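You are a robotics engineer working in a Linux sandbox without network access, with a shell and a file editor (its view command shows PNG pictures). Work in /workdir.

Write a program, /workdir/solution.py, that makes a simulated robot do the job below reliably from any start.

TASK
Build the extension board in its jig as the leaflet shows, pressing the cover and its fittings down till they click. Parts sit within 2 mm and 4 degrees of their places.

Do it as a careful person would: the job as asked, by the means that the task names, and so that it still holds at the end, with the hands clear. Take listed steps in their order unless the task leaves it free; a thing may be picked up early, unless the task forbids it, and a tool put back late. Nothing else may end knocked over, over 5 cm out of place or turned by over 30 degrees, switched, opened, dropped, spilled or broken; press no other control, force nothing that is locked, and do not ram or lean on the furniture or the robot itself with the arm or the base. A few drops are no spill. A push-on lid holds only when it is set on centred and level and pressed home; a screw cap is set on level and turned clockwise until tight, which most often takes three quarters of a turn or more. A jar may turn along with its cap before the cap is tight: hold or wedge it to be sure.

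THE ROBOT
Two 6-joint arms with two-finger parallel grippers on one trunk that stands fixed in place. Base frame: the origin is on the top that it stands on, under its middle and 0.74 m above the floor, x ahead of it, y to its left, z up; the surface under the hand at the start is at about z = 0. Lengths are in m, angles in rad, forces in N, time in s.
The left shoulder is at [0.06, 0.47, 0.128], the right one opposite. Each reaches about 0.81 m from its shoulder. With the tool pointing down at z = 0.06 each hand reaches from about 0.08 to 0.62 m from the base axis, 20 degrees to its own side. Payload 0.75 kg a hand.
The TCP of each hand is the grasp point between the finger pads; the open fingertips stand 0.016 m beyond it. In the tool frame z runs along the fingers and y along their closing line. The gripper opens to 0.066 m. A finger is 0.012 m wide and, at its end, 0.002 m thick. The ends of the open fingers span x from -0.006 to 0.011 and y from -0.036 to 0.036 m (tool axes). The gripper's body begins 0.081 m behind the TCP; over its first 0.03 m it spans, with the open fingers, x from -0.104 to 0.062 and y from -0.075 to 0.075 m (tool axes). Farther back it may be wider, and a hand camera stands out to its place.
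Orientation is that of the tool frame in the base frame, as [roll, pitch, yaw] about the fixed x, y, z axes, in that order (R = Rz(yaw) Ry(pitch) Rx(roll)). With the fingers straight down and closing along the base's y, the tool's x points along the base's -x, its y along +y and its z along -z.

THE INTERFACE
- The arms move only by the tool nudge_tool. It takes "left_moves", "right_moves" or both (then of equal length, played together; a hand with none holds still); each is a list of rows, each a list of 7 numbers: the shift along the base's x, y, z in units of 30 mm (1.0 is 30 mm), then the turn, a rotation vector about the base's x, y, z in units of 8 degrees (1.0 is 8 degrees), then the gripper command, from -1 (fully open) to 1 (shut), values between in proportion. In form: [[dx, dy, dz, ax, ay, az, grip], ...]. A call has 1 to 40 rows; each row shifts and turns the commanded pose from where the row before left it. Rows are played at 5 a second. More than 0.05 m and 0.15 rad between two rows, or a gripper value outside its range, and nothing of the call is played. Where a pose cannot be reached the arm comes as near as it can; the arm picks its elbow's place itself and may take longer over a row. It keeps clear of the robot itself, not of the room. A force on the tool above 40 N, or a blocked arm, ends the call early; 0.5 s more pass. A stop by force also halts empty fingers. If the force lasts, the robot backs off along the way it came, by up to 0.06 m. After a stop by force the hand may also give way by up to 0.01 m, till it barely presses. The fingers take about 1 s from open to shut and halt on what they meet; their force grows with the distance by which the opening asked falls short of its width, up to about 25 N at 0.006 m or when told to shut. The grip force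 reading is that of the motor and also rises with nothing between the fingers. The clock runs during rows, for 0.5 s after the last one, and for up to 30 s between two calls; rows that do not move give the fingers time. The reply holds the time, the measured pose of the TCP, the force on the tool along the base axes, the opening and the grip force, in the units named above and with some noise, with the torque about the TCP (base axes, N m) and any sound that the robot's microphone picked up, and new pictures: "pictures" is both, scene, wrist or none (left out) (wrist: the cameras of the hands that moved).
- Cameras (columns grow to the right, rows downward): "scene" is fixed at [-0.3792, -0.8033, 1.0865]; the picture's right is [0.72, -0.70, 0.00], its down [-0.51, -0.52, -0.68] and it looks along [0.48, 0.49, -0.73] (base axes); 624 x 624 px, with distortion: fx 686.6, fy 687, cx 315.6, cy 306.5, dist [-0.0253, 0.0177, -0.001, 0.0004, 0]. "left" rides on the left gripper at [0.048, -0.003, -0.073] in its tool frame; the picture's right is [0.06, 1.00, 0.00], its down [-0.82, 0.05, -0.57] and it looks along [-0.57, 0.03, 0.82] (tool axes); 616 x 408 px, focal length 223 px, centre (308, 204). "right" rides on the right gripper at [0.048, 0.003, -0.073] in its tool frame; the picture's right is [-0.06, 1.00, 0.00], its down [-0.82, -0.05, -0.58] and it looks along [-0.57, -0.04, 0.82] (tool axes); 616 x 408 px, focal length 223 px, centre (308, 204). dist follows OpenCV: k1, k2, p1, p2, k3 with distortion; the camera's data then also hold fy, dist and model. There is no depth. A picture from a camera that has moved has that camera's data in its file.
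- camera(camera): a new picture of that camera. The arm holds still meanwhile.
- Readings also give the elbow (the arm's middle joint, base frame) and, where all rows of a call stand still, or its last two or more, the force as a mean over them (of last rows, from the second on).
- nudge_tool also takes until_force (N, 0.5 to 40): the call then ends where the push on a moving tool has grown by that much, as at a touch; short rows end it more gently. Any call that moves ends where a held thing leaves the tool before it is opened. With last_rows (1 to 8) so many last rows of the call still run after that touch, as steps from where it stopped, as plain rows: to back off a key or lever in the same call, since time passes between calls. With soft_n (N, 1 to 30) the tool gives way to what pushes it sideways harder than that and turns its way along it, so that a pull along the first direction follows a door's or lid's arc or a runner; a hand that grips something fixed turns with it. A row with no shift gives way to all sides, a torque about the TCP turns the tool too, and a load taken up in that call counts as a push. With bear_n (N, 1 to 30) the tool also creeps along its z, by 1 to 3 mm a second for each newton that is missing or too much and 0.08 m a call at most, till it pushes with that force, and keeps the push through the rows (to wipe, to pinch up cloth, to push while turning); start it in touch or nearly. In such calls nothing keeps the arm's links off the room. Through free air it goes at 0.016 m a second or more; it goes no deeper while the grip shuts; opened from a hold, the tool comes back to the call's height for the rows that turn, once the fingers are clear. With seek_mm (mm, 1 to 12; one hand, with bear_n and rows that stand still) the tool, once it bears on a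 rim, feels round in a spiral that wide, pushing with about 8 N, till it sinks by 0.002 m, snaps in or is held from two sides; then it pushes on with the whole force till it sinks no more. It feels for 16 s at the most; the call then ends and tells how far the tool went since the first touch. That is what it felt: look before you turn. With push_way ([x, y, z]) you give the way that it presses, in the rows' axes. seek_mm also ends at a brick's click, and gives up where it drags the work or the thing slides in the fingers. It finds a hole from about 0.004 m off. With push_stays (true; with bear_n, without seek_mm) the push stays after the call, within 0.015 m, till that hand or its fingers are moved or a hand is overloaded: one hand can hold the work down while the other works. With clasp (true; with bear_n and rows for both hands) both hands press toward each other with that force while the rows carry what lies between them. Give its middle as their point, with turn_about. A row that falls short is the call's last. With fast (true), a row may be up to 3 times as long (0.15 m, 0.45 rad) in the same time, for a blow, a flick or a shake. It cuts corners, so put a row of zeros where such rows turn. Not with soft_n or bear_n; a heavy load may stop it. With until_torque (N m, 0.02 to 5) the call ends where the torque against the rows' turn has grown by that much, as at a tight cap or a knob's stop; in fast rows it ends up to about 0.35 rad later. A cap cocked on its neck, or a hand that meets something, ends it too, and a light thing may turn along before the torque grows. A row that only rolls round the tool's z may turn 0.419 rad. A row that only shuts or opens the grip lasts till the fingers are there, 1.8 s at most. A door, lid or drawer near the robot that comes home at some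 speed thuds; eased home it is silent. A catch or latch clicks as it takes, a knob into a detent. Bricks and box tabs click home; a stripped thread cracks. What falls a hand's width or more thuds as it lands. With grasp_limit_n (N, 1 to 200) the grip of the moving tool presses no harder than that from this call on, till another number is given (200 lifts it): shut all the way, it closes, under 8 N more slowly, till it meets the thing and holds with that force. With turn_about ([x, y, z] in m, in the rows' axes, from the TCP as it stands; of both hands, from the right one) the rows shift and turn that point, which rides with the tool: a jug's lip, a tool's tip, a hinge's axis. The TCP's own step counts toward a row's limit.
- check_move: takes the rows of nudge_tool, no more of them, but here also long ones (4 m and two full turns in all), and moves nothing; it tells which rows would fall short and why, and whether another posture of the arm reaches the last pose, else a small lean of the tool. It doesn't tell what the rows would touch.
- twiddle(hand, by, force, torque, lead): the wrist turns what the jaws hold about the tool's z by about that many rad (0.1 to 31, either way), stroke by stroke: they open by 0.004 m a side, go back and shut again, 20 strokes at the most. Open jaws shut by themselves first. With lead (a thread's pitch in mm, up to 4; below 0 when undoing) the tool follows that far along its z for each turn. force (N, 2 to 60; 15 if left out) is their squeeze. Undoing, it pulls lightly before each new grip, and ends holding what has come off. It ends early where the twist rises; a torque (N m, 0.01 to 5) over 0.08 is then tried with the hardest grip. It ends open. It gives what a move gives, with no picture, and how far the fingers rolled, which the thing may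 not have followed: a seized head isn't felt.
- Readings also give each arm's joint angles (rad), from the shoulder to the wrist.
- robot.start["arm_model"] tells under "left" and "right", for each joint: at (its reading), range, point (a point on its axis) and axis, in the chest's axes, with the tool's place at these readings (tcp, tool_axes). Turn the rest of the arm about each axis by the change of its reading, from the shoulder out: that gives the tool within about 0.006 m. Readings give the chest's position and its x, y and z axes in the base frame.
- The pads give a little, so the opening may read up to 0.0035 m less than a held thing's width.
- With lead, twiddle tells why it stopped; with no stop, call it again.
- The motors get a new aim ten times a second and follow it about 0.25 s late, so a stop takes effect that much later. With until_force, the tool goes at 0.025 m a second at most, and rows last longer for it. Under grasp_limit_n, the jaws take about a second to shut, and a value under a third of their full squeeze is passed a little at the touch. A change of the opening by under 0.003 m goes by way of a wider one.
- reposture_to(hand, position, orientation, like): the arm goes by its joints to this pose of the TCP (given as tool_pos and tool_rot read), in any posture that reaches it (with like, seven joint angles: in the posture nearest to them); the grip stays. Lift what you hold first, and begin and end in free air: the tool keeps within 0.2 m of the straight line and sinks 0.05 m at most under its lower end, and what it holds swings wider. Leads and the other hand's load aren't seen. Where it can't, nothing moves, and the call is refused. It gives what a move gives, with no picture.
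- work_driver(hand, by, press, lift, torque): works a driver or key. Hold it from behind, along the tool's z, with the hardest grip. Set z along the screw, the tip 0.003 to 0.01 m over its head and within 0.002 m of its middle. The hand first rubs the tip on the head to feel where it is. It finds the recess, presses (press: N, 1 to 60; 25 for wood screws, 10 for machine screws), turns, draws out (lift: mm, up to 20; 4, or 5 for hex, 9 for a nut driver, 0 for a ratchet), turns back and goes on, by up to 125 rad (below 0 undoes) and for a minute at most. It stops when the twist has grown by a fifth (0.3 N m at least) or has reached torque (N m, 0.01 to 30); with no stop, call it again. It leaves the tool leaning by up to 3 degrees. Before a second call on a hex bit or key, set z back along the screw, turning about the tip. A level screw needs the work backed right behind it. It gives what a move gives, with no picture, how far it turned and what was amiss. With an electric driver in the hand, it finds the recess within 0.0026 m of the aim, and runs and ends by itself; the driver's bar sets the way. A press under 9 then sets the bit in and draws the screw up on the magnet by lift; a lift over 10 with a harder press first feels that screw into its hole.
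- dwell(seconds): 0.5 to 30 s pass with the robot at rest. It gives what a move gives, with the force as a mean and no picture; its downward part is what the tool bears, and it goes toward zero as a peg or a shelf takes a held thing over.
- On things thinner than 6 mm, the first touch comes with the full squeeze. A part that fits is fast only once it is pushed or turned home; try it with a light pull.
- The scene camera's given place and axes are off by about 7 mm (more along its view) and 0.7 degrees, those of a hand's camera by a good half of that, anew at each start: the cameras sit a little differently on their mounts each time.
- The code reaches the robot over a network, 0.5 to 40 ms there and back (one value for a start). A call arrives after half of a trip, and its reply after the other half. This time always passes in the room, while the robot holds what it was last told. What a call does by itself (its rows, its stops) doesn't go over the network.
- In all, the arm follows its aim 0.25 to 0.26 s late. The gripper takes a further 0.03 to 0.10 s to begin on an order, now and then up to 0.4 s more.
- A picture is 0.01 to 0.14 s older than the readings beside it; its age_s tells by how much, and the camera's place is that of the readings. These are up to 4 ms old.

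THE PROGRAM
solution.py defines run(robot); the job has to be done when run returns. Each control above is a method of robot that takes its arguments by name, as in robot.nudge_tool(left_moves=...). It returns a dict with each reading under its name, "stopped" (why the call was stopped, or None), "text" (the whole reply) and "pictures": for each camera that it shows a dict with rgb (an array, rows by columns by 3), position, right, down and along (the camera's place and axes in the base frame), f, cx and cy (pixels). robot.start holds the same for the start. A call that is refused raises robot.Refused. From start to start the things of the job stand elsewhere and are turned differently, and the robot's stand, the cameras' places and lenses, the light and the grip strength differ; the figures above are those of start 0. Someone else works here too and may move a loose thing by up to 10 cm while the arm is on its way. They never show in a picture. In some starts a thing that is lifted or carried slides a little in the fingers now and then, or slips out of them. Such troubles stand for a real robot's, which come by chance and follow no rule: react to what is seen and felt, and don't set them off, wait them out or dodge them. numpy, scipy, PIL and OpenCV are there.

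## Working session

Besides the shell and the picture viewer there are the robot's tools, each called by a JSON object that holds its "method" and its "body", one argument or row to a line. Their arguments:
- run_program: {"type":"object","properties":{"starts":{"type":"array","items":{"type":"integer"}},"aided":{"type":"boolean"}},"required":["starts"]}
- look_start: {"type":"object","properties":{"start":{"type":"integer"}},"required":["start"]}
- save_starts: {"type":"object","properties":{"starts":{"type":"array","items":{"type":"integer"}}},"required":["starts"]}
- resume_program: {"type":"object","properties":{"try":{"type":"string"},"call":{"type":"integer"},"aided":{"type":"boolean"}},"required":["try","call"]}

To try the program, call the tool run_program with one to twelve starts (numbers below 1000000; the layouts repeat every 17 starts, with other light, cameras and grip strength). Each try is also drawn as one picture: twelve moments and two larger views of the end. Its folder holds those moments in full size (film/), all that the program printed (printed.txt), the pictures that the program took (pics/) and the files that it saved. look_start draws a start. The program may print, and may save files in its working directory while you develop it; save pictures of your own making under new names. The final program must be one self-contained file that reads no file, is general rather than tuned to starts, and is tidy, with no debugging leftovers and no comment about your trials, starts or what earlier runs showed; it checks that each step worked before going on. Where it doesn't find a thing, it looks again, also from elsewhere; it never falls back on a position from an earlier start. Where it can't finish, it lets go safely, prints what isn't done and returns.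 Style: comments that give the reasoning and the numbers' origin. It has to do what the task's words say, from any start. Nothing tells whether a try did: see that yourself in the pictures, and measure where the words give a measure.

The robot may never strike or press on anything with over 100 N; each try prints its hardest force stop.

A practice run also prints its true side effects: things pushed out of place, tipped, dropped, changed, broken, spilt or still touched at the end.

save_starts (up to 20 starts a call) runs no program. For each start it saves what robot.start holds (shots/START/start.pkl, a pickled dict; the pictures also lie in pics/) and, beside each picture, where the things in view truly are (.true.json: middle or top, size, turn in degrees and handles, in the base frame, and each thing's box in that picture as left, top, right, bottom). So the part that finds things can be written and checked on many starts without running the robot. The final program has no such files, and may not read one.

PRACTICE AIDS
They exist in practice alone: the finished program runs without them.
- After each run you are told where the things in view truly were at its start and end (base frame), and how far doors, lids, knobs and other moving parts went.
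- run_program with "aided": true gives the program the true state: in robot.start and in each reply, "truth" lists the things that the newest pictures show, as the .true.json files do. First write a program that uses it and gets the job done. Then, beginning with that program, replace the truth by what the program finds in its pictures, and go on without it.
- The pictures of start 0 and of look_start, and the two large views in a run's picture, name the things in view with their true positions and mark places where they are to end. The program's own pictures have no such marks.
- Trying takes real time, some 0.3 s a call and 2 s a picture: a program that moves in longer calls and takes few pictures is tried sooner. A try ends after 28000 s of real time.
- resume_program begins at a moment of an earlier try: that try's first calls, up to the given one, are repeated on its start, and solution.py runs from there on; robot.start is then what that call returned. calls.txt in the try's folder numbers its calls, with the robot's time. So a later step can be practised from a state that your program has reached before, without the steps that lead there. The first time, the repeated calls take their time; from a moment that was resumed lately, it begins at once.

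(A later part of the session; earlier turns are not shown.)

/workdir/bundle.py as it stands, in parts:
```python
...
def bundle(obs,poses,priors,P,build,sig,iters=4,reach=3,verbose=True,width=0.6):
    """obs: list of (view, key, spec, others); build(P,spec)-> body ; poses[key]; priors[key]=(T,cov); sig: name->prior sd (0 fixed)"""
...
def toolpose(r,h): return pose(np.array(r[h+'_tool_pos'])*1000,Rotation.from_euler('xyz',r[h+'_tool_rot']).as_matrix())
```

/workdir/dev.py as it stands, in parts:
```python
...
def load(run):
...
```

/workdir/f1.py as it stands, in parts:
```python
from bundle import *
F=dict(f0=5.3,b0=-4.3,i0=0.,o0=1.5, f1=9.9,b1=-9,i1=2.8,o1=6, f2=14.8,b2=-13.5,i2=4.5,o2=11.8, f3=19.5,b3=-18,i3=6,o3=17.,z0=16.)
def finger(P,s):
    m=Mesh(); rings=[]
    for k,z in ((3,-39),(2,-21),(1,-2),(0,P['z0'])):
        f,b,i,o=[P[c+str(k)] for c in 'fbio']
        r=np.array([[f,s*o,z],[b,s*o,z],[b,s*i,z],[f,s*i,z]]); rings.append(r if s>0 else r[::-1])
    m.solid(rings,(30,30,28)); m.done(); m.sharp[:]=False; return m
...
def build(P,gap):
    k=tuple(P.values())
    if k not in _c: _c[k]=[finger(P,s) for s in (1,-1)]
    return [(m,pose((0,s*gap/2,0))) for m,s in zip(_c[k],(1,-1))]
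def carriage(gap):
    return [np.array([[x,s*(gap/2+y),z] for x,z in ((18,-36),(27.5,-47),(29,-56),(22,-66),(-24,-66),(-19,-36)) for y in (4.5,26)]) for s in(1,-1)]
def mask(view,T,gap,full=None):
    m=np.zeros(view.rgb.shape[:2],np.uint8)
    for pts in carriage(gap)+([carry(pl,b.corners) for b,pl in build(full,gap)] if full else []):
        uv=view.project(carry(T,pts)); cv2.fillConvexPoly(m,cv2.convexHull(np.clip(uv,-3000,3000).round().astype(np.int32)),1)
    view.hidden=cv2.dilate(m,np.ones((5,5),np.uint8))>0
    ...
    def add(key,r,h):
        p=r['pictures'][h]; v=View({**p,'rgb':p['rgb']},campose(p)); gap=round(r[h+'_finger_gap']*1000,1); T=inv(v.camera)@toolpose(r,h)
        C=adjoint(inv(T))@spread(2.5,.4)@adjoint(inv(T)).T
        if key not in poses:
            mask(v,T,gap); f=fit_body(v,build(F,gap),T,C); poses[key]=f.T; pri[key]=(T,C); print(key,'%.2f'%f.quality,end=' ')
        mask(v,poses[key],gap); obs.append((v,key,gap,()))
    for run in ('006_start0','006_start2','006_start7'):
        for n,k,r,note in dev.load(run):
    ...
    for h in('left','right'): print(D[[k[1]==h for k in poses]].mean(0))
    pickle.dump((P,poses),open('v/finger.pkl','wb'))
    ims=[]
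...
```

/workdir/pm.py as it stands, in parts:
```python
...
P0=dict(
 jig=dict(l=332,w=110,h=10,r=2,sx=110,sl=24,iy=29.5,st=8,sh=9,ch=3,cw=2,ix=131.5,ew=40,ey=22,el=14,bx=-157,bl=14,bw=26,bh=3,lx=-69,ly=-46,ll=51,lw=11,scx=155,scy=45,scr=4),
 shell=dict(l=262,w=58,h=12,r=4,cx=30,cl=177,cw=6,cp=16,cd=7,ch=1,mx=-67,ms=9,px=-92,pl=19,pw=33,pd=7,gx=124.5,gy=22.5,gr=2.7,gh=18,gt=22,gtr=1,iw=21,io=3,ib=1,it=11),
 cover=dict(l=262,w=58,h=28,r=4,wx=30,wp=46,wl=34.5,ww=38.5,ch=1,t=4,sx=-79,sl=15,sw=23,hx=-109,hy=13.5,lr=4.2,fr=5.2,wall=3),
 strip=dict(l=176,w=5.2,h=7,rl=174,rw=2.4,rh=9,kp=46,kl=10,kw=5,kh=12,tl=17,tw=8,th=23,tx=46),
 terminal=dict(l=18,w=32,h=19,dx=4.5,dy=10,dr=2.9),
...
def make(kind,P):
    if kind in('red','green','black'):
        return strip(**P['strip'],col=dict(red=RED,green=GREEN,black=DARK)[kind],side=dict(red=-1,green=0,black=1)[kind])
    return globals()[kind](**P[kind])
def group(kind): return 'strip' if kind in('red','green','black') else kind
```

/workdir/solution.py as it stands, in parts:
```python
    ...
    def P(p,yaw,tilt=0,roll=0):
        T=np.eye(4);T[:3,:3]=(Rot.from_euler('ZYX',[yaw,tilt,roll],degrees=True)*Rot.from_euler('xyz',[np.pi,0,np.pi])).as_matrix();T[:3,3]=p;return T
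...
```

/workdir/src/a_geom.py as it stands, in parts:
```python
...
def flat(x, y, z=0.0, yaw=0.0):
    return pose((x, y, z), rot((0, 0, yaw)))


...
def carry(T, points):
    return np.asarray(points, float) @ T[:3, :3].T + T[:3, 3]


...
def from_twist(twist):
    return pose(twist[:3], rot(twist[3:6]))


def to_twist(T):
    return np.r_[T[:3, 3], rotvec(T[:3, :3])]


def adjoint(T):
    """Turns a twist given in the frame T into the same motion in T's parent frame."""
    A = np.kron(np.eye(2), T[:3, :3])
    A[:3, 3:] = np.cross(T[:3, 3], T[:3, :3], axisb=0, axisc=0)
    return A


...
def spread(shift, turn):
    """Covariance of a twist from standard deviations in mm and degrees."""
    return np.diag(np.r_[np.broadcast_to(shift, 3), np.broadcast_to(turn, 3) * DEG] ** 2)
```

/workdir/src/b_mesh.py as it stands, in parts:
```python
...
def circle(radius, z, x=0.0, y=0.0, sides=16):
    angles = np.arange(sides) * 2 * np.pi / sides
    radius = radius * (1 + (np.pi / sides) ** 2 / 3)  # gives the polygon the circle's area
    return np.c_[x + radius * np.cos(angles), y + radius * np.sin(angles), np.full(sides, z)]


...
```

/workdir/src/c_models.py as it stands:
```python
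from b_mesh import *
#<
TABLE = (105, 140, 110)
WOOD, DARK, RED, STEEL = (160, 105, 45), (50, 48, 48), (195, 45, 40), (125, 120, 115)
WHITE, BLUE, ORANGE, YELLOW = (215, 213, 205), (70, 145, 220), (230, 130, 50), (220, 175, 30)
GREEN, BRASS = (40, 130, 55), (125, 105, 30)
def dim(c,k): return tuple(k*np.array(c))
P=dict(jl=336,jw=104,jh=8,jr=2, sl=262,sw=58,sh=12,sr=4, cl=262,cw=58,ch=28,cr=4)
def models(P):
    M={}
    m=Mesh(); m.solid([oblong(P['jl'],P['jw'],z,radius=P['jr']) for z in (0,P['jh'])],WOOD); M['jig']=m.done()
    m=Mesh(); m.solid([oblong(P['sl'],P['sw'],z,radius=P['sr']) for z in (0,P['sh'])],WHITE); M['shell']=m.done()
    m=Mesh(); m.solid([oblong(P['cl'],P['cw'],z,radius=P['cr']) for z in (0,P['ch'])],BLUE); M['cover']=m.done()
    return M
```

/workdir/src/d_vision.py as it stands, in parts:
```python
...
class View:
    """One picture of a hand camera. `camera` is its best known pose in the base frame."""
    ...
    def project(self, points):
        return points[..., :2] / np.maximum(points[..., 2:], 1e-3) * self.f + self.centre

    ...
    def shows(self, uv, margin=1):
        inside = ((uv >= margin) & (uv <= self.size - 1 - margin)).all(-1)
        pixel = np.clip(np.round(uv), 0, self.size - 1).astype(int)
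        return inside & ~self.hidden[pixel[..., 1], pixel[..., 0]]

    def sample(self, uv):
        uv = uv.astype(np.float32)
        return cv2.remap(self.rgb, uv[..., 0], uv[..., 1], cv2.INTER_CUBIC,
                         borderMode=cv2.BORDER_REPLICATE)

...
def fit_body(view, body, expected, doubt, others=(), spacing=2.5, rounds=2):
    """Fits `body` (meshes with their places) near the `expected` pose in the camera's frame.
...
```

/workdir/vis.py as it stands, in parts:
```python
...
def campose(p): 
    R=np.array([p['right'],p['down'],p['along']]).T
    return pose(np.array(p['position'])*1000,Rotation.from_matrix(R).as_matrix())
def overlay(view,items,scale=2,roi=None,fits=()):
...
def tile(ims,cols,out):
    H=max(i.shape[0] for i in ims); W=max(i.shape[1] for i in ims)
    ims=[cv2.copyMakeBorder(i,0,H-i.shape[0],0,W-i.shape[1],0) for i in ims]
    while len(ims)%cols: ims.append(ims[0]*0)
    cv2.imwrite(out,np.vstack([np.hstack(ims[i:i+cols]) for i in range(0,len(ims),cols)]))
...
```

View /workdir/v/a.png

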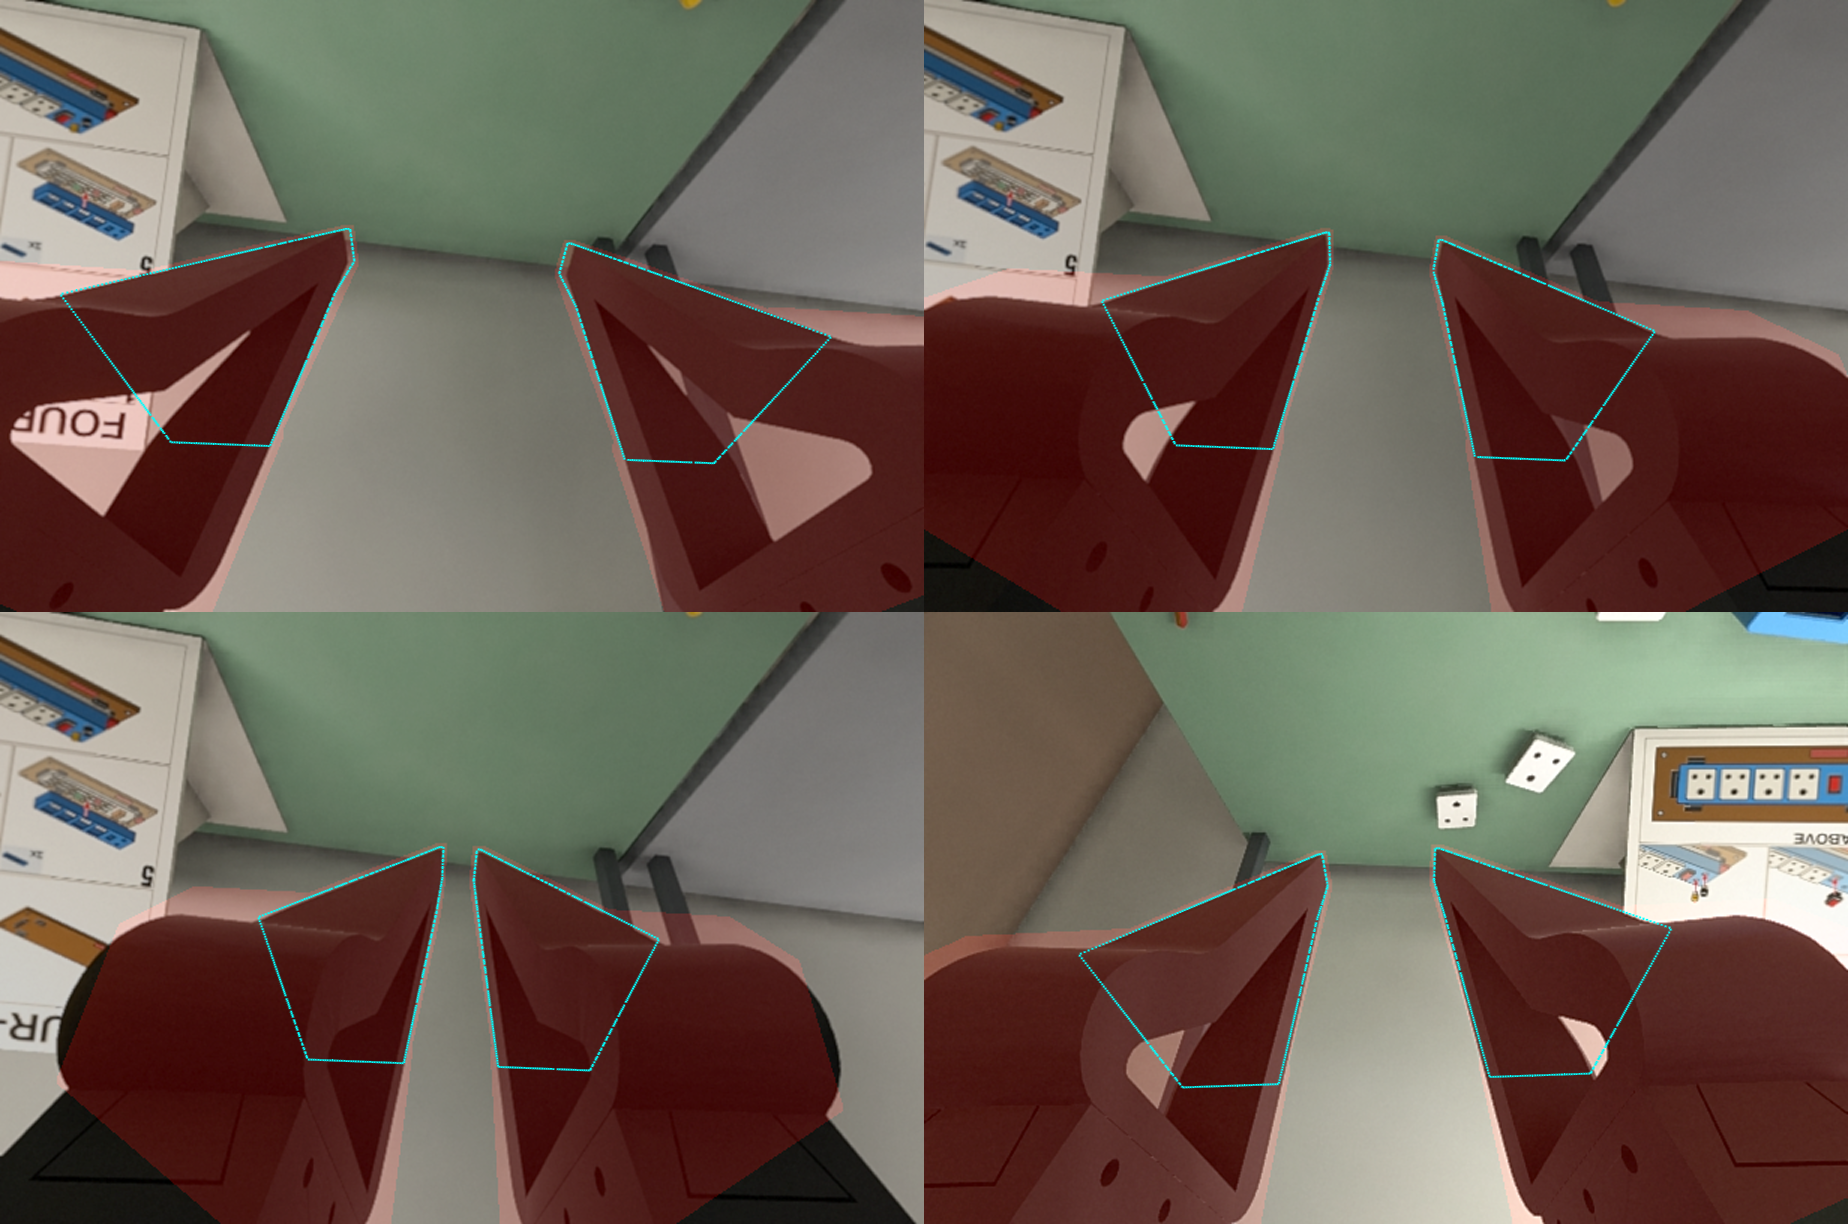

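```bash
cd /workdir; cat > f2.py <<'E'
from bundle import *
def lines(v):
    g=v.rgb[...,1]; out=[]
    d=(ndimage.gaussian_filter(g,0.6)<75); lab,n=ndimage.label(d)
    lab[:,:]=np.where(np.isin(lab,[lab[300,5],lab[380,60],lab[380,560],lab[390,100],lab[390,520]])&(lab>0),1,0)
    return lab
ims=[]
for run in ('006_start0','006_start2'):
  for n,k,r,note in dev.load(run):
    if isinstance(note,tuple) and note[0]=='finger':
        h,=r['pictures']; p=r['pictures'][h]; v=View({**p,'rgb':p['rgb']},campose(p)); gap=r[h+'_finger_gap']*1000
        T=inv(v.camera)@toolpose(r,h)
        if h=='right' and run=='006_start0' or h=='left' and run=='006_start2': continue
        row=[]
        for s in (-1,1):
            uv=v.project(carry(T,[0,s*gap/2,16])); k=6
            M=np.array([[k,0,130-k*uv[0]],[0,k,130-k*uv[1]]])
            c=cv2.warpAffine((255*(v.rgb/255)**.6).astype(np.uint8)[...,::-1],M,(260,300),flags=cv2.INTER_CUBIC); cv2.circle(c,(130,130),2,(0,0,255),-1); cv2.putText(c,'%.1f'%gap,(5,15),0,.5,(0,255,255)); row.append(c)
        ims.append(np.vstack(row))
tile(ims,7,'v/a.png')
E
python3 f2.py
```

```text
(no output)
```

View /workdir/v/a.png

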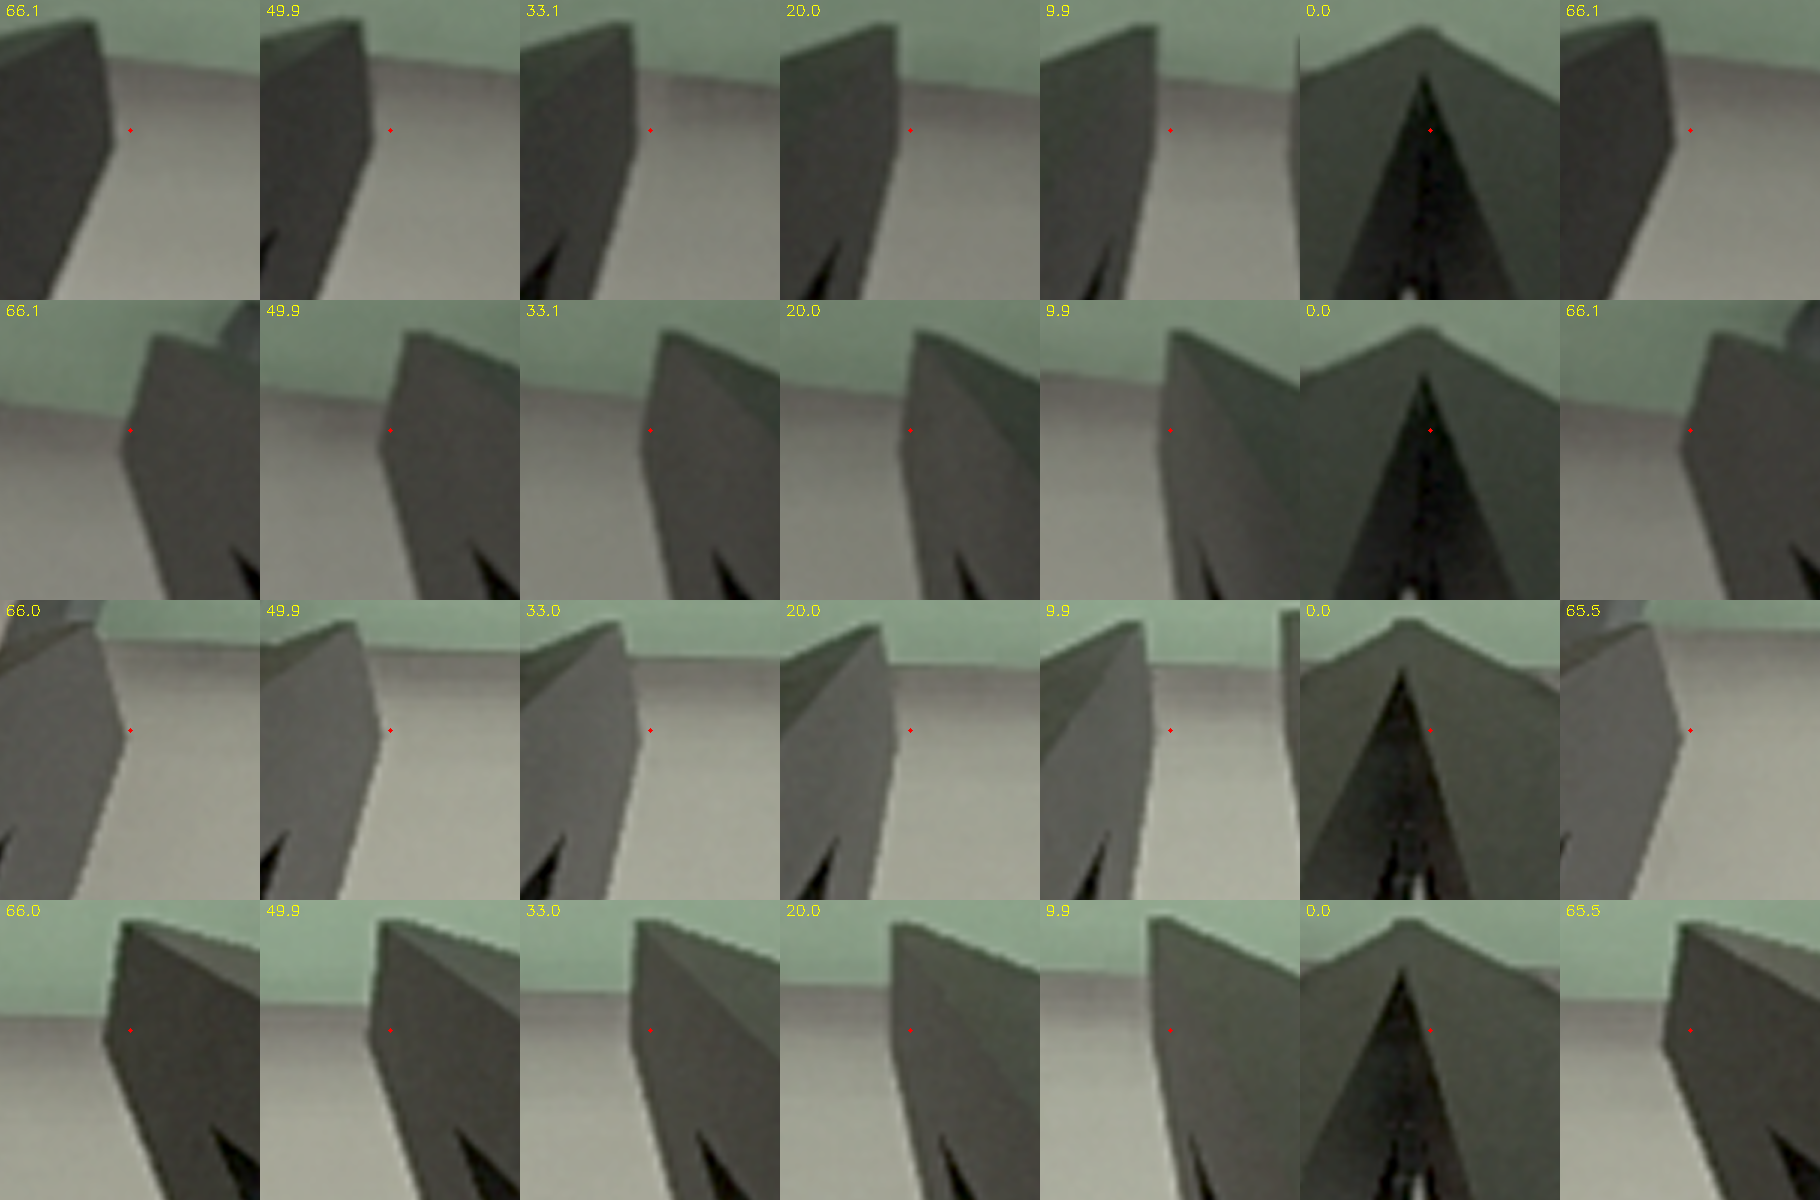

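```bash
cd /workdir; python3 - <<'E'
s=open('f1.py').read()
s=s.replace("F=dict(f0=5.3,b0=-4.3,i0=0.,o0=1.5, f1=9.9,b1=-9,i1=2.8,o1=6, f2=14.8,b2=-13.5,i2=4.5,o2=11.8, f3=19.5,b3=-18,i3=6,o3=17.,z0=16.)","F=dict(f0=7.0,b0=-3.7,i0=0.,o0=1.3,f3=19.5,b3=-18,i3=5.3,o3=21.,z0=16.)\nimport os\nif os.path.exists('v/finger2.pkl'): F=pickle.load(open('v/finger2.pkl','rb'))[0]")
s=s.replace("((3,-39),(2,-21),(1,-2),(0,P['z0']))","((3,-42),(0,P['z0']))").replace("'v/finger.pkl'","'v/finger2.pkl'")
s=s.replace("((18,-36),(27.5,-47),(29,-56),(22,-66),(-24,-66),(-19,-36)) for y in (4.5,26)","((17,-38),(25.5,-47),(29,-56),(22,-66),(-24,-66),(-19,-38)) for y in (4.5,32)")
s=s.replace("print(key,'%.2f'%f.quality,end=' ')","print('%.2f'%f.quality,end=' ')")
open('f1.py','w').write(s)
E
python3 f1.py >/dev/null; python3 f1.py|tail -12 ; python3 f1.py
```

```text
4 n 64 q 0.742 rms 0.227 bias -0.161 step 0.00
5 n 64 q 0.742 rms 0.227 bias -0.161 step 0.00
f0=8.64(0.41) b0=-1.33(0.41) i0=-0.10(0.04) o0=1.65(0.04) f3=20.01(0.40) b3=-22.71(0.40) i3=5.91(0.03) o3=27.56(0.06)
[[ 0.75 -0.66  1.21 -0.2   0.12 -0.41]
 [ 0.88  1.17 -6.43  0.57 -0.08  0.03]
 [ 4.82  2.19  2.87 -0.06  0.24  0.49]
 [ 0.89 -0.07 -2.   -0.37  0.19 -0.2 ]
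 [ 4.3  -1.96  2.81 -0.07  0.28  0.08]
 [-1.34 -2.52 -2.68 -0.42 -0.57  0.15]]
[ 0.02 -0.31  0.26 -0.02  0.1  -0.06] [2.1  2.65 4.11 0.22 0.31 0.31]
[-0.33 -0.24  1.33 -0.01  0.27 -0.03]
[ 0.36 -0.38 -0.81 -0.02 -0.07 -0.09]
0.82 0.76 0.74 0.78 0.86 0.86 0.59 0.81 0.64 0.72 0.84 0.86 0.80 0.62 0.80 0.86 0.75 0.82 0.80 0.75 0.70 0.66 0.76 0.85 0.78 0.72 0.78 0.81 0.87 0.61 0.90 0.75 0.48 0.59 0 n 64 q 0.794 rms 0.248 bias -0.153 step 0.07
1 n 64 q 0.772 rms 0.243 bias -0.147 step 0.01
2 n 64 q 0.754 rms 0.218 bias -0.129 step 0.01
3 n 64 q 0.758 rms 0.205 bias -0.129 step 0.00
4 n 64 q 0.758 rms 0.204 bias -0.127 step 0.00
5 n 64 q 0.758 rms 0.202 bias -0.125 step 0.00
f0=8.56(0.41) b0=-1.38(0.41) i0=-0.09(0.04) o0=1.67(0.04) f3=19.95(0.40) b3=-22.77(0.40) i3=5.92(0.03) o3=27.53(0.06)
[[ 0.75 -0.61  1.25 -0.19  0.12 -0.41]
 [ 0.88  1.21 -6.38  0.57 -0.09  0.03]
 [ 4.82  2.23  2.9  -0.06  0.24  0.49]
 [ 0.89 -0.02 -1.96 -0.37  0.2  -0.2 ]
 [ 4.3  -1.9   2.85 -0.07  0.28  0.08]
 [-1.34 -2.47 -2.64 -0.42 -0.56  0.15]]
[ 0.12 -0.32  0.4  -0.02  0.06 -0.03] [2.15 2.64 4.12 0.22 0.25 0.26]
[-0.21 -0.23  1.34 -0.02  0.21  0.01]
[ 0.46 -0.41 -0.55 -0.02 -0.09 -0.07]
```

```bash
cd /workdir; cat > data.py <<'E'
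from bundle import *
import f1
FP=pickle.load(open('v/finger2.pkl','rb'))[0]
KIND={'white lower shell':'shell','red contact strip':'red','green contact strip':'green','black contact strip':'black','terminal block':'terminal','blue cover':'cover','socket insert':'socket','switch module':'switch','fuse holder':'fuse','pilot lens':'lens','strip stand':'stand','small parts stand':'block','leaflet':'leaflet'}
def truth(r):
    out=[]
    for t in r['truth']:
        k=KIND[t['name']]; T=flat(t['centre'][0]*1000,t['centre'][1]*1000,t['foot_top_z'][0]*1000,t['yaw']*DEG)
        if k=='shell': T=T@flat(1.5,0)
        out.append((k,T))
        if k=='block': out.append(('jig',flat(T[0,3]-105,T[1,3]-370,0,-90*DEG)))
    return out
def views(run):
    L=dev.load(run); mount={}; out=[]
    for h in('left','right'):
        obs=[]
        for n,k,r,note in L:
            if h in (r.get('pictures') or {}) and h+'_finger_gap' in r and r[h+'_finger_gap']>.005:
                p=r['pictures'][h]; v=View({**p,'rgb':p['rgb']},campose(p)); T=inv(v.camera)@toolpose(r,h); gap=r[h+'_finger_gap']*1000
                C=adjoint(inv(T))@spread([2.5,2.5,4],.3)@adjoint(inv(T)).T; f1.mask(v,T,gap)
                f=fit_body(v,f1.build(FP,gap),T,C); obs.append((f.quality,to_twist(inv(T)@f.T),T))
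                if len(obs)>9: break
        obs.sort(key=lambda o:-o[0]); mount[h]=obs[0][2]@from_twist(np.mean([o[1] for o in obs[:5]],0))
    for i,(n,k,r,note) in enumerate(L):
        for h,p in (r.get('pictures') or {}).items():
            if h=='scene' or h+'_finger_gap' not in r: continue
            v=View({**p,'rgb':p['rgb']},toolpose(r,h)@inv(mount[h])); v.rgb=v.rgb.astype(np.uint8); f1.mask(v,mount[h],r[h+'_finger_gap']*1000,FP)
            v.hand,v.index,v.reply,v.note,v.run,v.mount=h,i,r,note,run,mount[h]; out.append(v)
    return L,out
E
sed -i 's/return cv2.remap(self.rgb, uv\[..., 0\], uv\[..., 1\], cv2.INTER_CUBIC,/return cv2.remap(np.asarray(self.rgb, np.float32), uv[..., 0], uv[..., 1], cv2.INTER_CUBIC,/' src/d_vision.py
cat > b1.py <<'E'
from data import *
import os
PP=pickle.load(open('v/P.pkl','rb')) if os.path.exists('v/P.pkl') else copy.deepcopy(pm.P0)
for k in pm.P0: PP[k]={**pm.P0[k],**{a:b for a,b in PP.get(k,{}).items() if a in pm.P0[k]}}
FIX=dict(jig=dict(ix=0),shell=dict(l=0,w=0),cover=dict(l=0,w=0,h=0,wall=0),strip=dict(l=0,tw=0),terminal=dict(l=0,w=0),socket=dict(l=0,w=0),switch=dict(l=0,w=0),fuse=dict(r=0),lens=dict(r=0),stand=dict(l=0,w=0),block=dict(l=0,w=0))
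VS=[]
for run in sys.argv[1].split(','):
    L,vs=views(run); tr={}
    for v in vs: v.truth=truth(L[0][2])
    VS+=[v for v in vs if not(isinstance(v.note,tuple) and v.note[0] in('step','finger'))]
ims=[]
for grp in sys.argv[2].split(','):
    obs=[];poses={};pri={}
    for v in VS:
        for j,(k,W) in enumerate(v.truth):
            if pm.group(k)!=grp: continue
            T=inv(v.camera)@W; m=pm.make(k,PP); c=carry(T,(m.low+m.high)/2)
            pts=carry(T,m.corners); vis=(v.shows(v.project(pts))&(pts[:,2]>20)).mean()
            if np.linalg.norm(c)>(260 if m.high[0]>60 else 170) or vis<(.45 if m.high[0]>60 else .9): continue
            others=[(pm.make('stand',PP),inv(v.camera)@[w for kk,w in v.truth if kk=='stand'][0])] if grp=='strip' and W[2,3]>2 else []
            C=spread([3,3,1],1)+adjoint(inv(T))@spread(5,2.5)@adjoint(inv(T)).T
            f=fit_body(v,[(m,np.eye(4))],T,C,[] if others else []); f=fit_body(v,[(m,np.eye(4))],f.T,C/16,[(o,f.T@inv(T)@oT) for o,oT in others])
            if f.quality<.4: continue
            key=(v.run,v.index,v.hand,j); poses[key]=f.T; pri[key]=(T,C); obs.append((v,key,k,[(o,f.T@inv(T)@oT) for o,oT in others],f.quality))
    obs.sort(key=lambda o:-o[4]); obs=[o[:4] for o in obs[:max(3,min(50,int(len(obs)*.8+1)))]]
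    print(grp,len(obs))
    PP[grp]=bundle(obs,poses,pri,PP[grp],lambda P,k:[(pm.make(k,{grp:P}),np.eye(4))],{'*':1.5,**FIX[grp]},iters=5,verbose=False)
    obs.sort(key=lambda o:np.linalg.norm(poses[o[1]][:3,3]))
    for v,key,k,o in obs[:3]:
        m=pm.make(k,PP); uv=v.project(carry(poses[key],m.corners)); lo=np.clip(uv.min(0)-8,0,600); hi=np.clip(uv.max(0)+8,0,[616,408]); sc=min(600/(hi-lo)[0],330/(hi-lo)[1],7)
        ims.append(overlay(v,[(m,poses[key])],sc,(*lo,*hi)))
pickle.dump(PP,open('v/P.pkl','wb')); tile(ims,3,'v/a.png')
E
time python3 b1.py 005_start5,006_start0,006_start2 jig,shell,cover,stand,strip
```

```text
jig 6
l=328.27(0.28) w=109.29(0.09) h=10.24(1.23) r=3.06(0.66) sx=107.92(0.04) sl=24.06(0.05) iy=29.70(0.02) st=10.01(0.04) sh=8.36(0.08) ch=1.01(0.17) cw=4.87(0.61) ew=40.16(0.11) ey=20.92(0.05) el=11.91(0.11) bx=-155.04(0.14) bl=13.95(0.19) bw=24.18(0.18) bh=5.61(0.14) lx=-70.11(0.13) ly=-44.34(0.06) ll=49.74(0.26) lw=12.25(0.10) scx=154.29(0.38) scy=43.33(0.32) scr=2.68(0.29)
shell 18
h=12.32(0.13) r=3.17(0.14) cx=29.85(0.06) cl=176.68(0.11) cw=5.76(0.03) cp=15.95(0.01) cd=5.41(0.11) ch=0.38(0.01) mx=-67.18(0.05) ms=8.97(0.03) px=-91.84(0.04) pl=19.32(0.05) pw=32.64(0.05) pd=7.35(0.10) gx=124.78(0.05) gy=22.08(0.03) gr=2.81(0.04) gh=19.42(0.26) gt=23.01(0.17) gtr=1.00(0.05) iw=21.62(0.12) io=3.02(0.05) ib=2.80(0.19) it=12.04(0.15)
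cover 29
r=3.42(0.08) wx=30.18(0.03) wp=45.96(0.01) wl=34.74(0.03) ww=38.85(0.04) ch=0.23(0.01) t=0.79(0.02) sx=-78.85(0.03) sl=14.70(0.03) sw=22.75(0.03) hx=-108.99(0.03) hy=13.54(0.02) lr=4.30(0.02) fr=5.32(0.02)
stand 15
h=8.03(0.32) r=3.09(0.19) sp=33.00(0.01) sl=179.45(0.09) sw=7.17(0.03) sd=7.65(1.48)
strip 7
w=5.11(0.04) h=7.29(0.16) rl=174.44(0.29) rw=2.50(0.05) rh=9.66(0.16) kp=46.20(0.09) kl=9.44(0.16) kw=5.46(0.06) kh=12.13(0.24) tl=15.31(0.17) th=25.77(0.41) tx=45.05(0.23)
real	0m47.153s
user	1m13.784s
sys	0m0.639s
```

View /workdir/v/a.png

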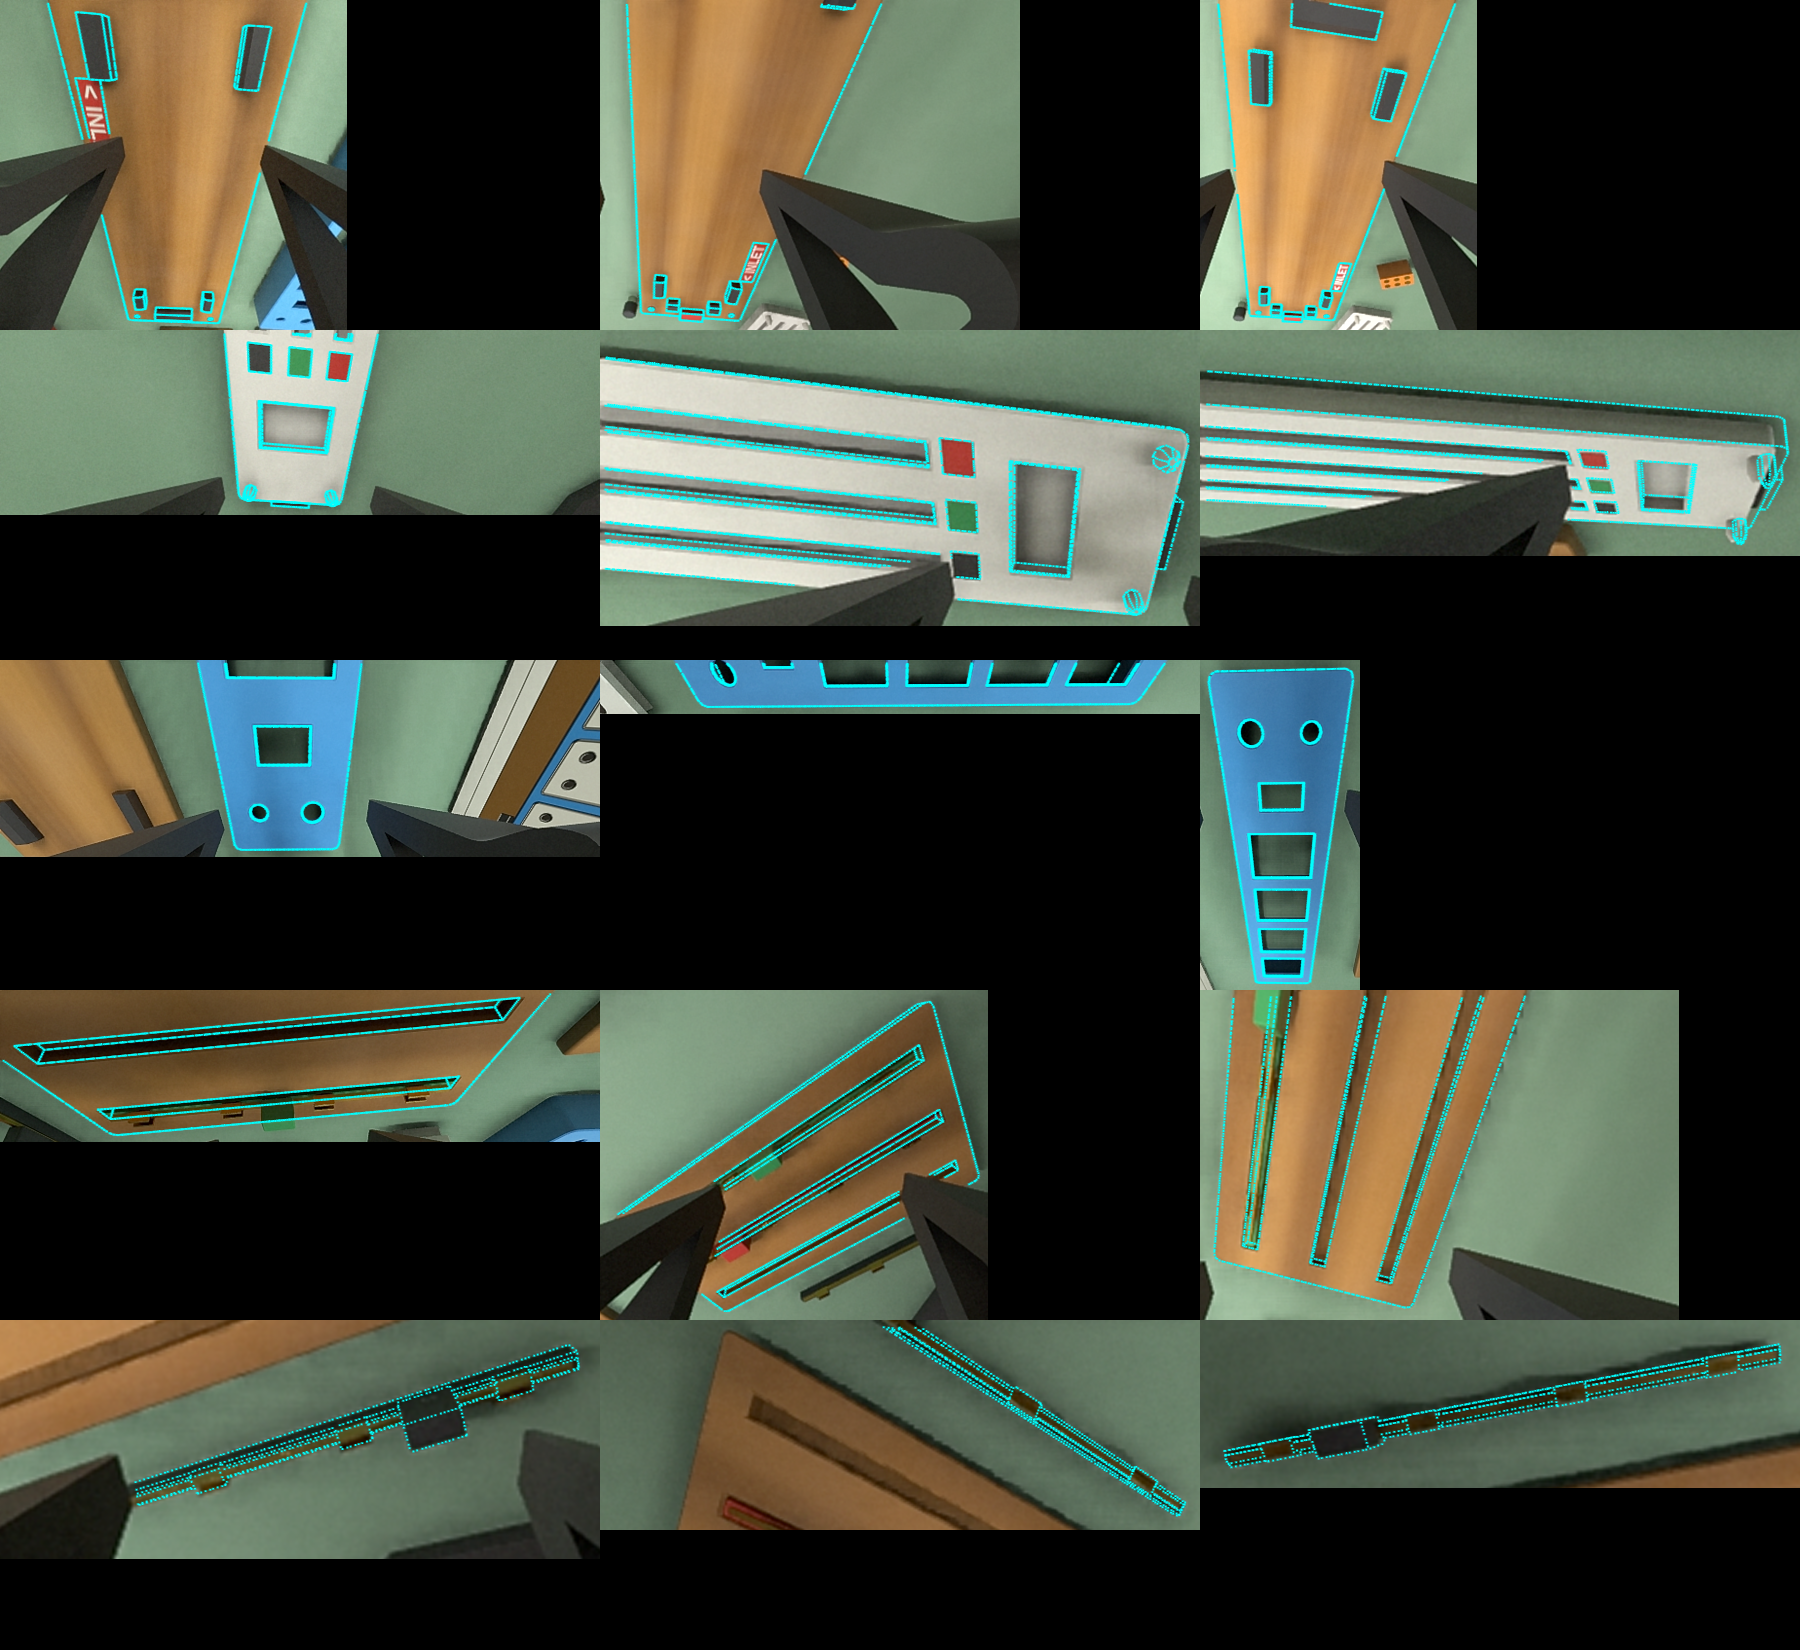

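```bash
cd /workdir; export OMP_NUM_THREADS=1 OPENBLAS_NUM_THREADS=1; python3 - <<'E'
import pickle
P=pickle.load(open('v/P.pkl','rb'))
P['jig'].update(l=330,w=110,h=10,st=10,sh=8.4,ch=3,cw=3,ix=131.7,scr=3.5); P['cover'].update(t=5,ch=.6); P['strip'].update(th=23,tl=16,tx=46); P['stand'].update(h=12,sd=7); P['shell'].update(h=12,gt=22,cd=7,ch=.8)
pickle.dump(P,open('v/P.pkl','wb'))
E
sed -i 's/strip=dict(l=0,tw=0)/strip=dict(l=0,th=0)/; s/cover=dict(l=0,w=0,h=0,wall=0)/cover=dict(l=0,w=0,h=0,wall=0,t=0)/; s/stand=dict(l=0,w=0)/stand=dict(l=0,w=0,h=0,sd=0)/' b1.py
sed -i 's/            if f.quality<.4: continue/            QS.append((round(f.quality,2),int(f.surprise)))\n            if f.quality<.3: continue/; s/    obs=\[\];poses={};pri={}/    obs=[];poses={};pri={};QS=[]/; s/    print(grp,len(obs))/    print(grp,len(obs),len(QS),np.percentile([q[0] for q in QS],[0,10,25,50,75,100]))/' b1.py
time python3 b1.py 005_start5,006_start0,006_start2,006_start7 jig,jig,strip,terminal,socket,switch,fuse,lens,block
```

```text
jig 50 105 [0.31 0.38 0.46 0.52 0.55 0.6 ]
l=328.70(0.06) w=109.53(0.03) h=9.47(0.67) r=2.64(0.15) sx=108.06(0.01) sl=24.03(0.02) iy=29.69(0.01) st=10.02(0.02) sh=8.14(0.03) ch=3.81(0.04) cw=3.15(0.07) ew=40.11(0.04) ey=21.01(0.01) el=12.01(0.03) bx=-155.33(0.04) bl=13.73(0.05) bw=24.03(0.05) bh=5.53(0.05) lx=-70.14(0.03) ly=-44.19(0.02) ll=50.30(0.06) lw=12.25(0.04) scx=154.22(0.10) scy=43.26(0.07) scr=3.03(0.06)
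jig 50 105 [0.28 0.41 0.49 0.54 0.57 0.63]
l=328.69(0.06) w=109.48(0.03) h=9.36(0.67) r=2.61(0.14) sx=108.08(0.01) sl=24.05(0.02) iy=29.68(0.01) st=10.04(0.02) sh=8.16(0.03) ch=3.93(0.03) cw=3.11(0.06) ew=40.11(0.04) ey=21.01(0.01) el=12.04(0.03) bx=-155.37(0.04) bl=13.67(0.04) bw=24.04(0.05) bh=5.53(0.04) lx=-70.13(0.03) ly=-44.23(0.02) ll=50.33(0.05) lw=12.25(0.03) scx=154.55(0.10) scy=43.29(0.07) scr=3.07(0.06)
strip 37 66 [0.07 0.17 0.26 0.37 0.42 0.62]
w=5.34(0.01) h=7.90(0.05) rl=173.67(0.14) rw=2.65(0.01) rh=10.52(0.05) kp=46.11(0.04) kl=9.31(0.06) kw=6.71(0.03) kh=13.53(0.08) tl=15.46(0.06) tw=8.41(0.05) tx=46.39(0.07)
terminal 4 4 [0.38 0.47 0.6  0.69 0.7  0.71]
h=18.61(0.09) dx=4.53(0.02) dy=9.98(0.03) dr=3.06(0.03)
socket 6 7 [0.44 0.44 0.45 0.47 0.48 0.49]
h=19.62(0.18) r=2.42(0.08) bl=33.70(0.18) bw=40.22(0.25) bh=13.20(0.18) ey=11.46(0.04) er=3.90(0.04) px=9.54(0.03) py=-10.77(0.04) pr=2.76(0.04)
switch 3 3 [0.53 0.54 0.56 0.6  0.6  0.61]
h=18.79(0.11) bl=14.15(0.16) bw=22.50(0.11) bh=11.12(0.11) rl=12.93(0.09) rw=20.69(0.11) r0=19.59(0.12) r1=21.90(0.11)
fuse 4 4 [0.56 0.58 0.62 0.67 0.7  0.72]
h=21.44(0.08) sr=4.82(0.03) sh=9.70(0.07)
lens 3 3 [0.45 0.45 0.46 0.47 0.56 0.66]
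h=18.01(0.38) tr=4.04(0.07) th=20.86(0.34) sr=3.70(0.08) sh=8.88(0.30)Traceback (most recent call last):
  File "/workdir/b1.py", line 27, in <module>
    print(grp,len(obs),len(QS),np.percentile([q[0] for q in QS],[0,10,25,50,75,100]))
                               ~~~~~~~~~~~~~^^^^^^^^^^^^^^^^^^^^^^^^^^^^^^^^^^^^^^^^
    return _quantile_unchecked(
        a, q, axis, out, overwrite_input, method, keepdims, weights)
    return _ureduce(a,
                    func=_quantile_ureduce_func,
    ...<5 lines>...
                    overwrite_input=overwrite_input,
                    method=method)
    r = func(a, **kwargs)
    result = _quantile(arr,
                       quantiles=q,
    ...<2 lines>...
                       out=out,
                       weights=wgt)
    slices_having_nans = np.isnan(arr[-1, ...])
                                  ~~~^^^^^^^^^
IndexError: index -1 is out of bounds for axis 0 with size 0

real	1m2.874s
user	1m1.714s
sys	0m0.894s
```

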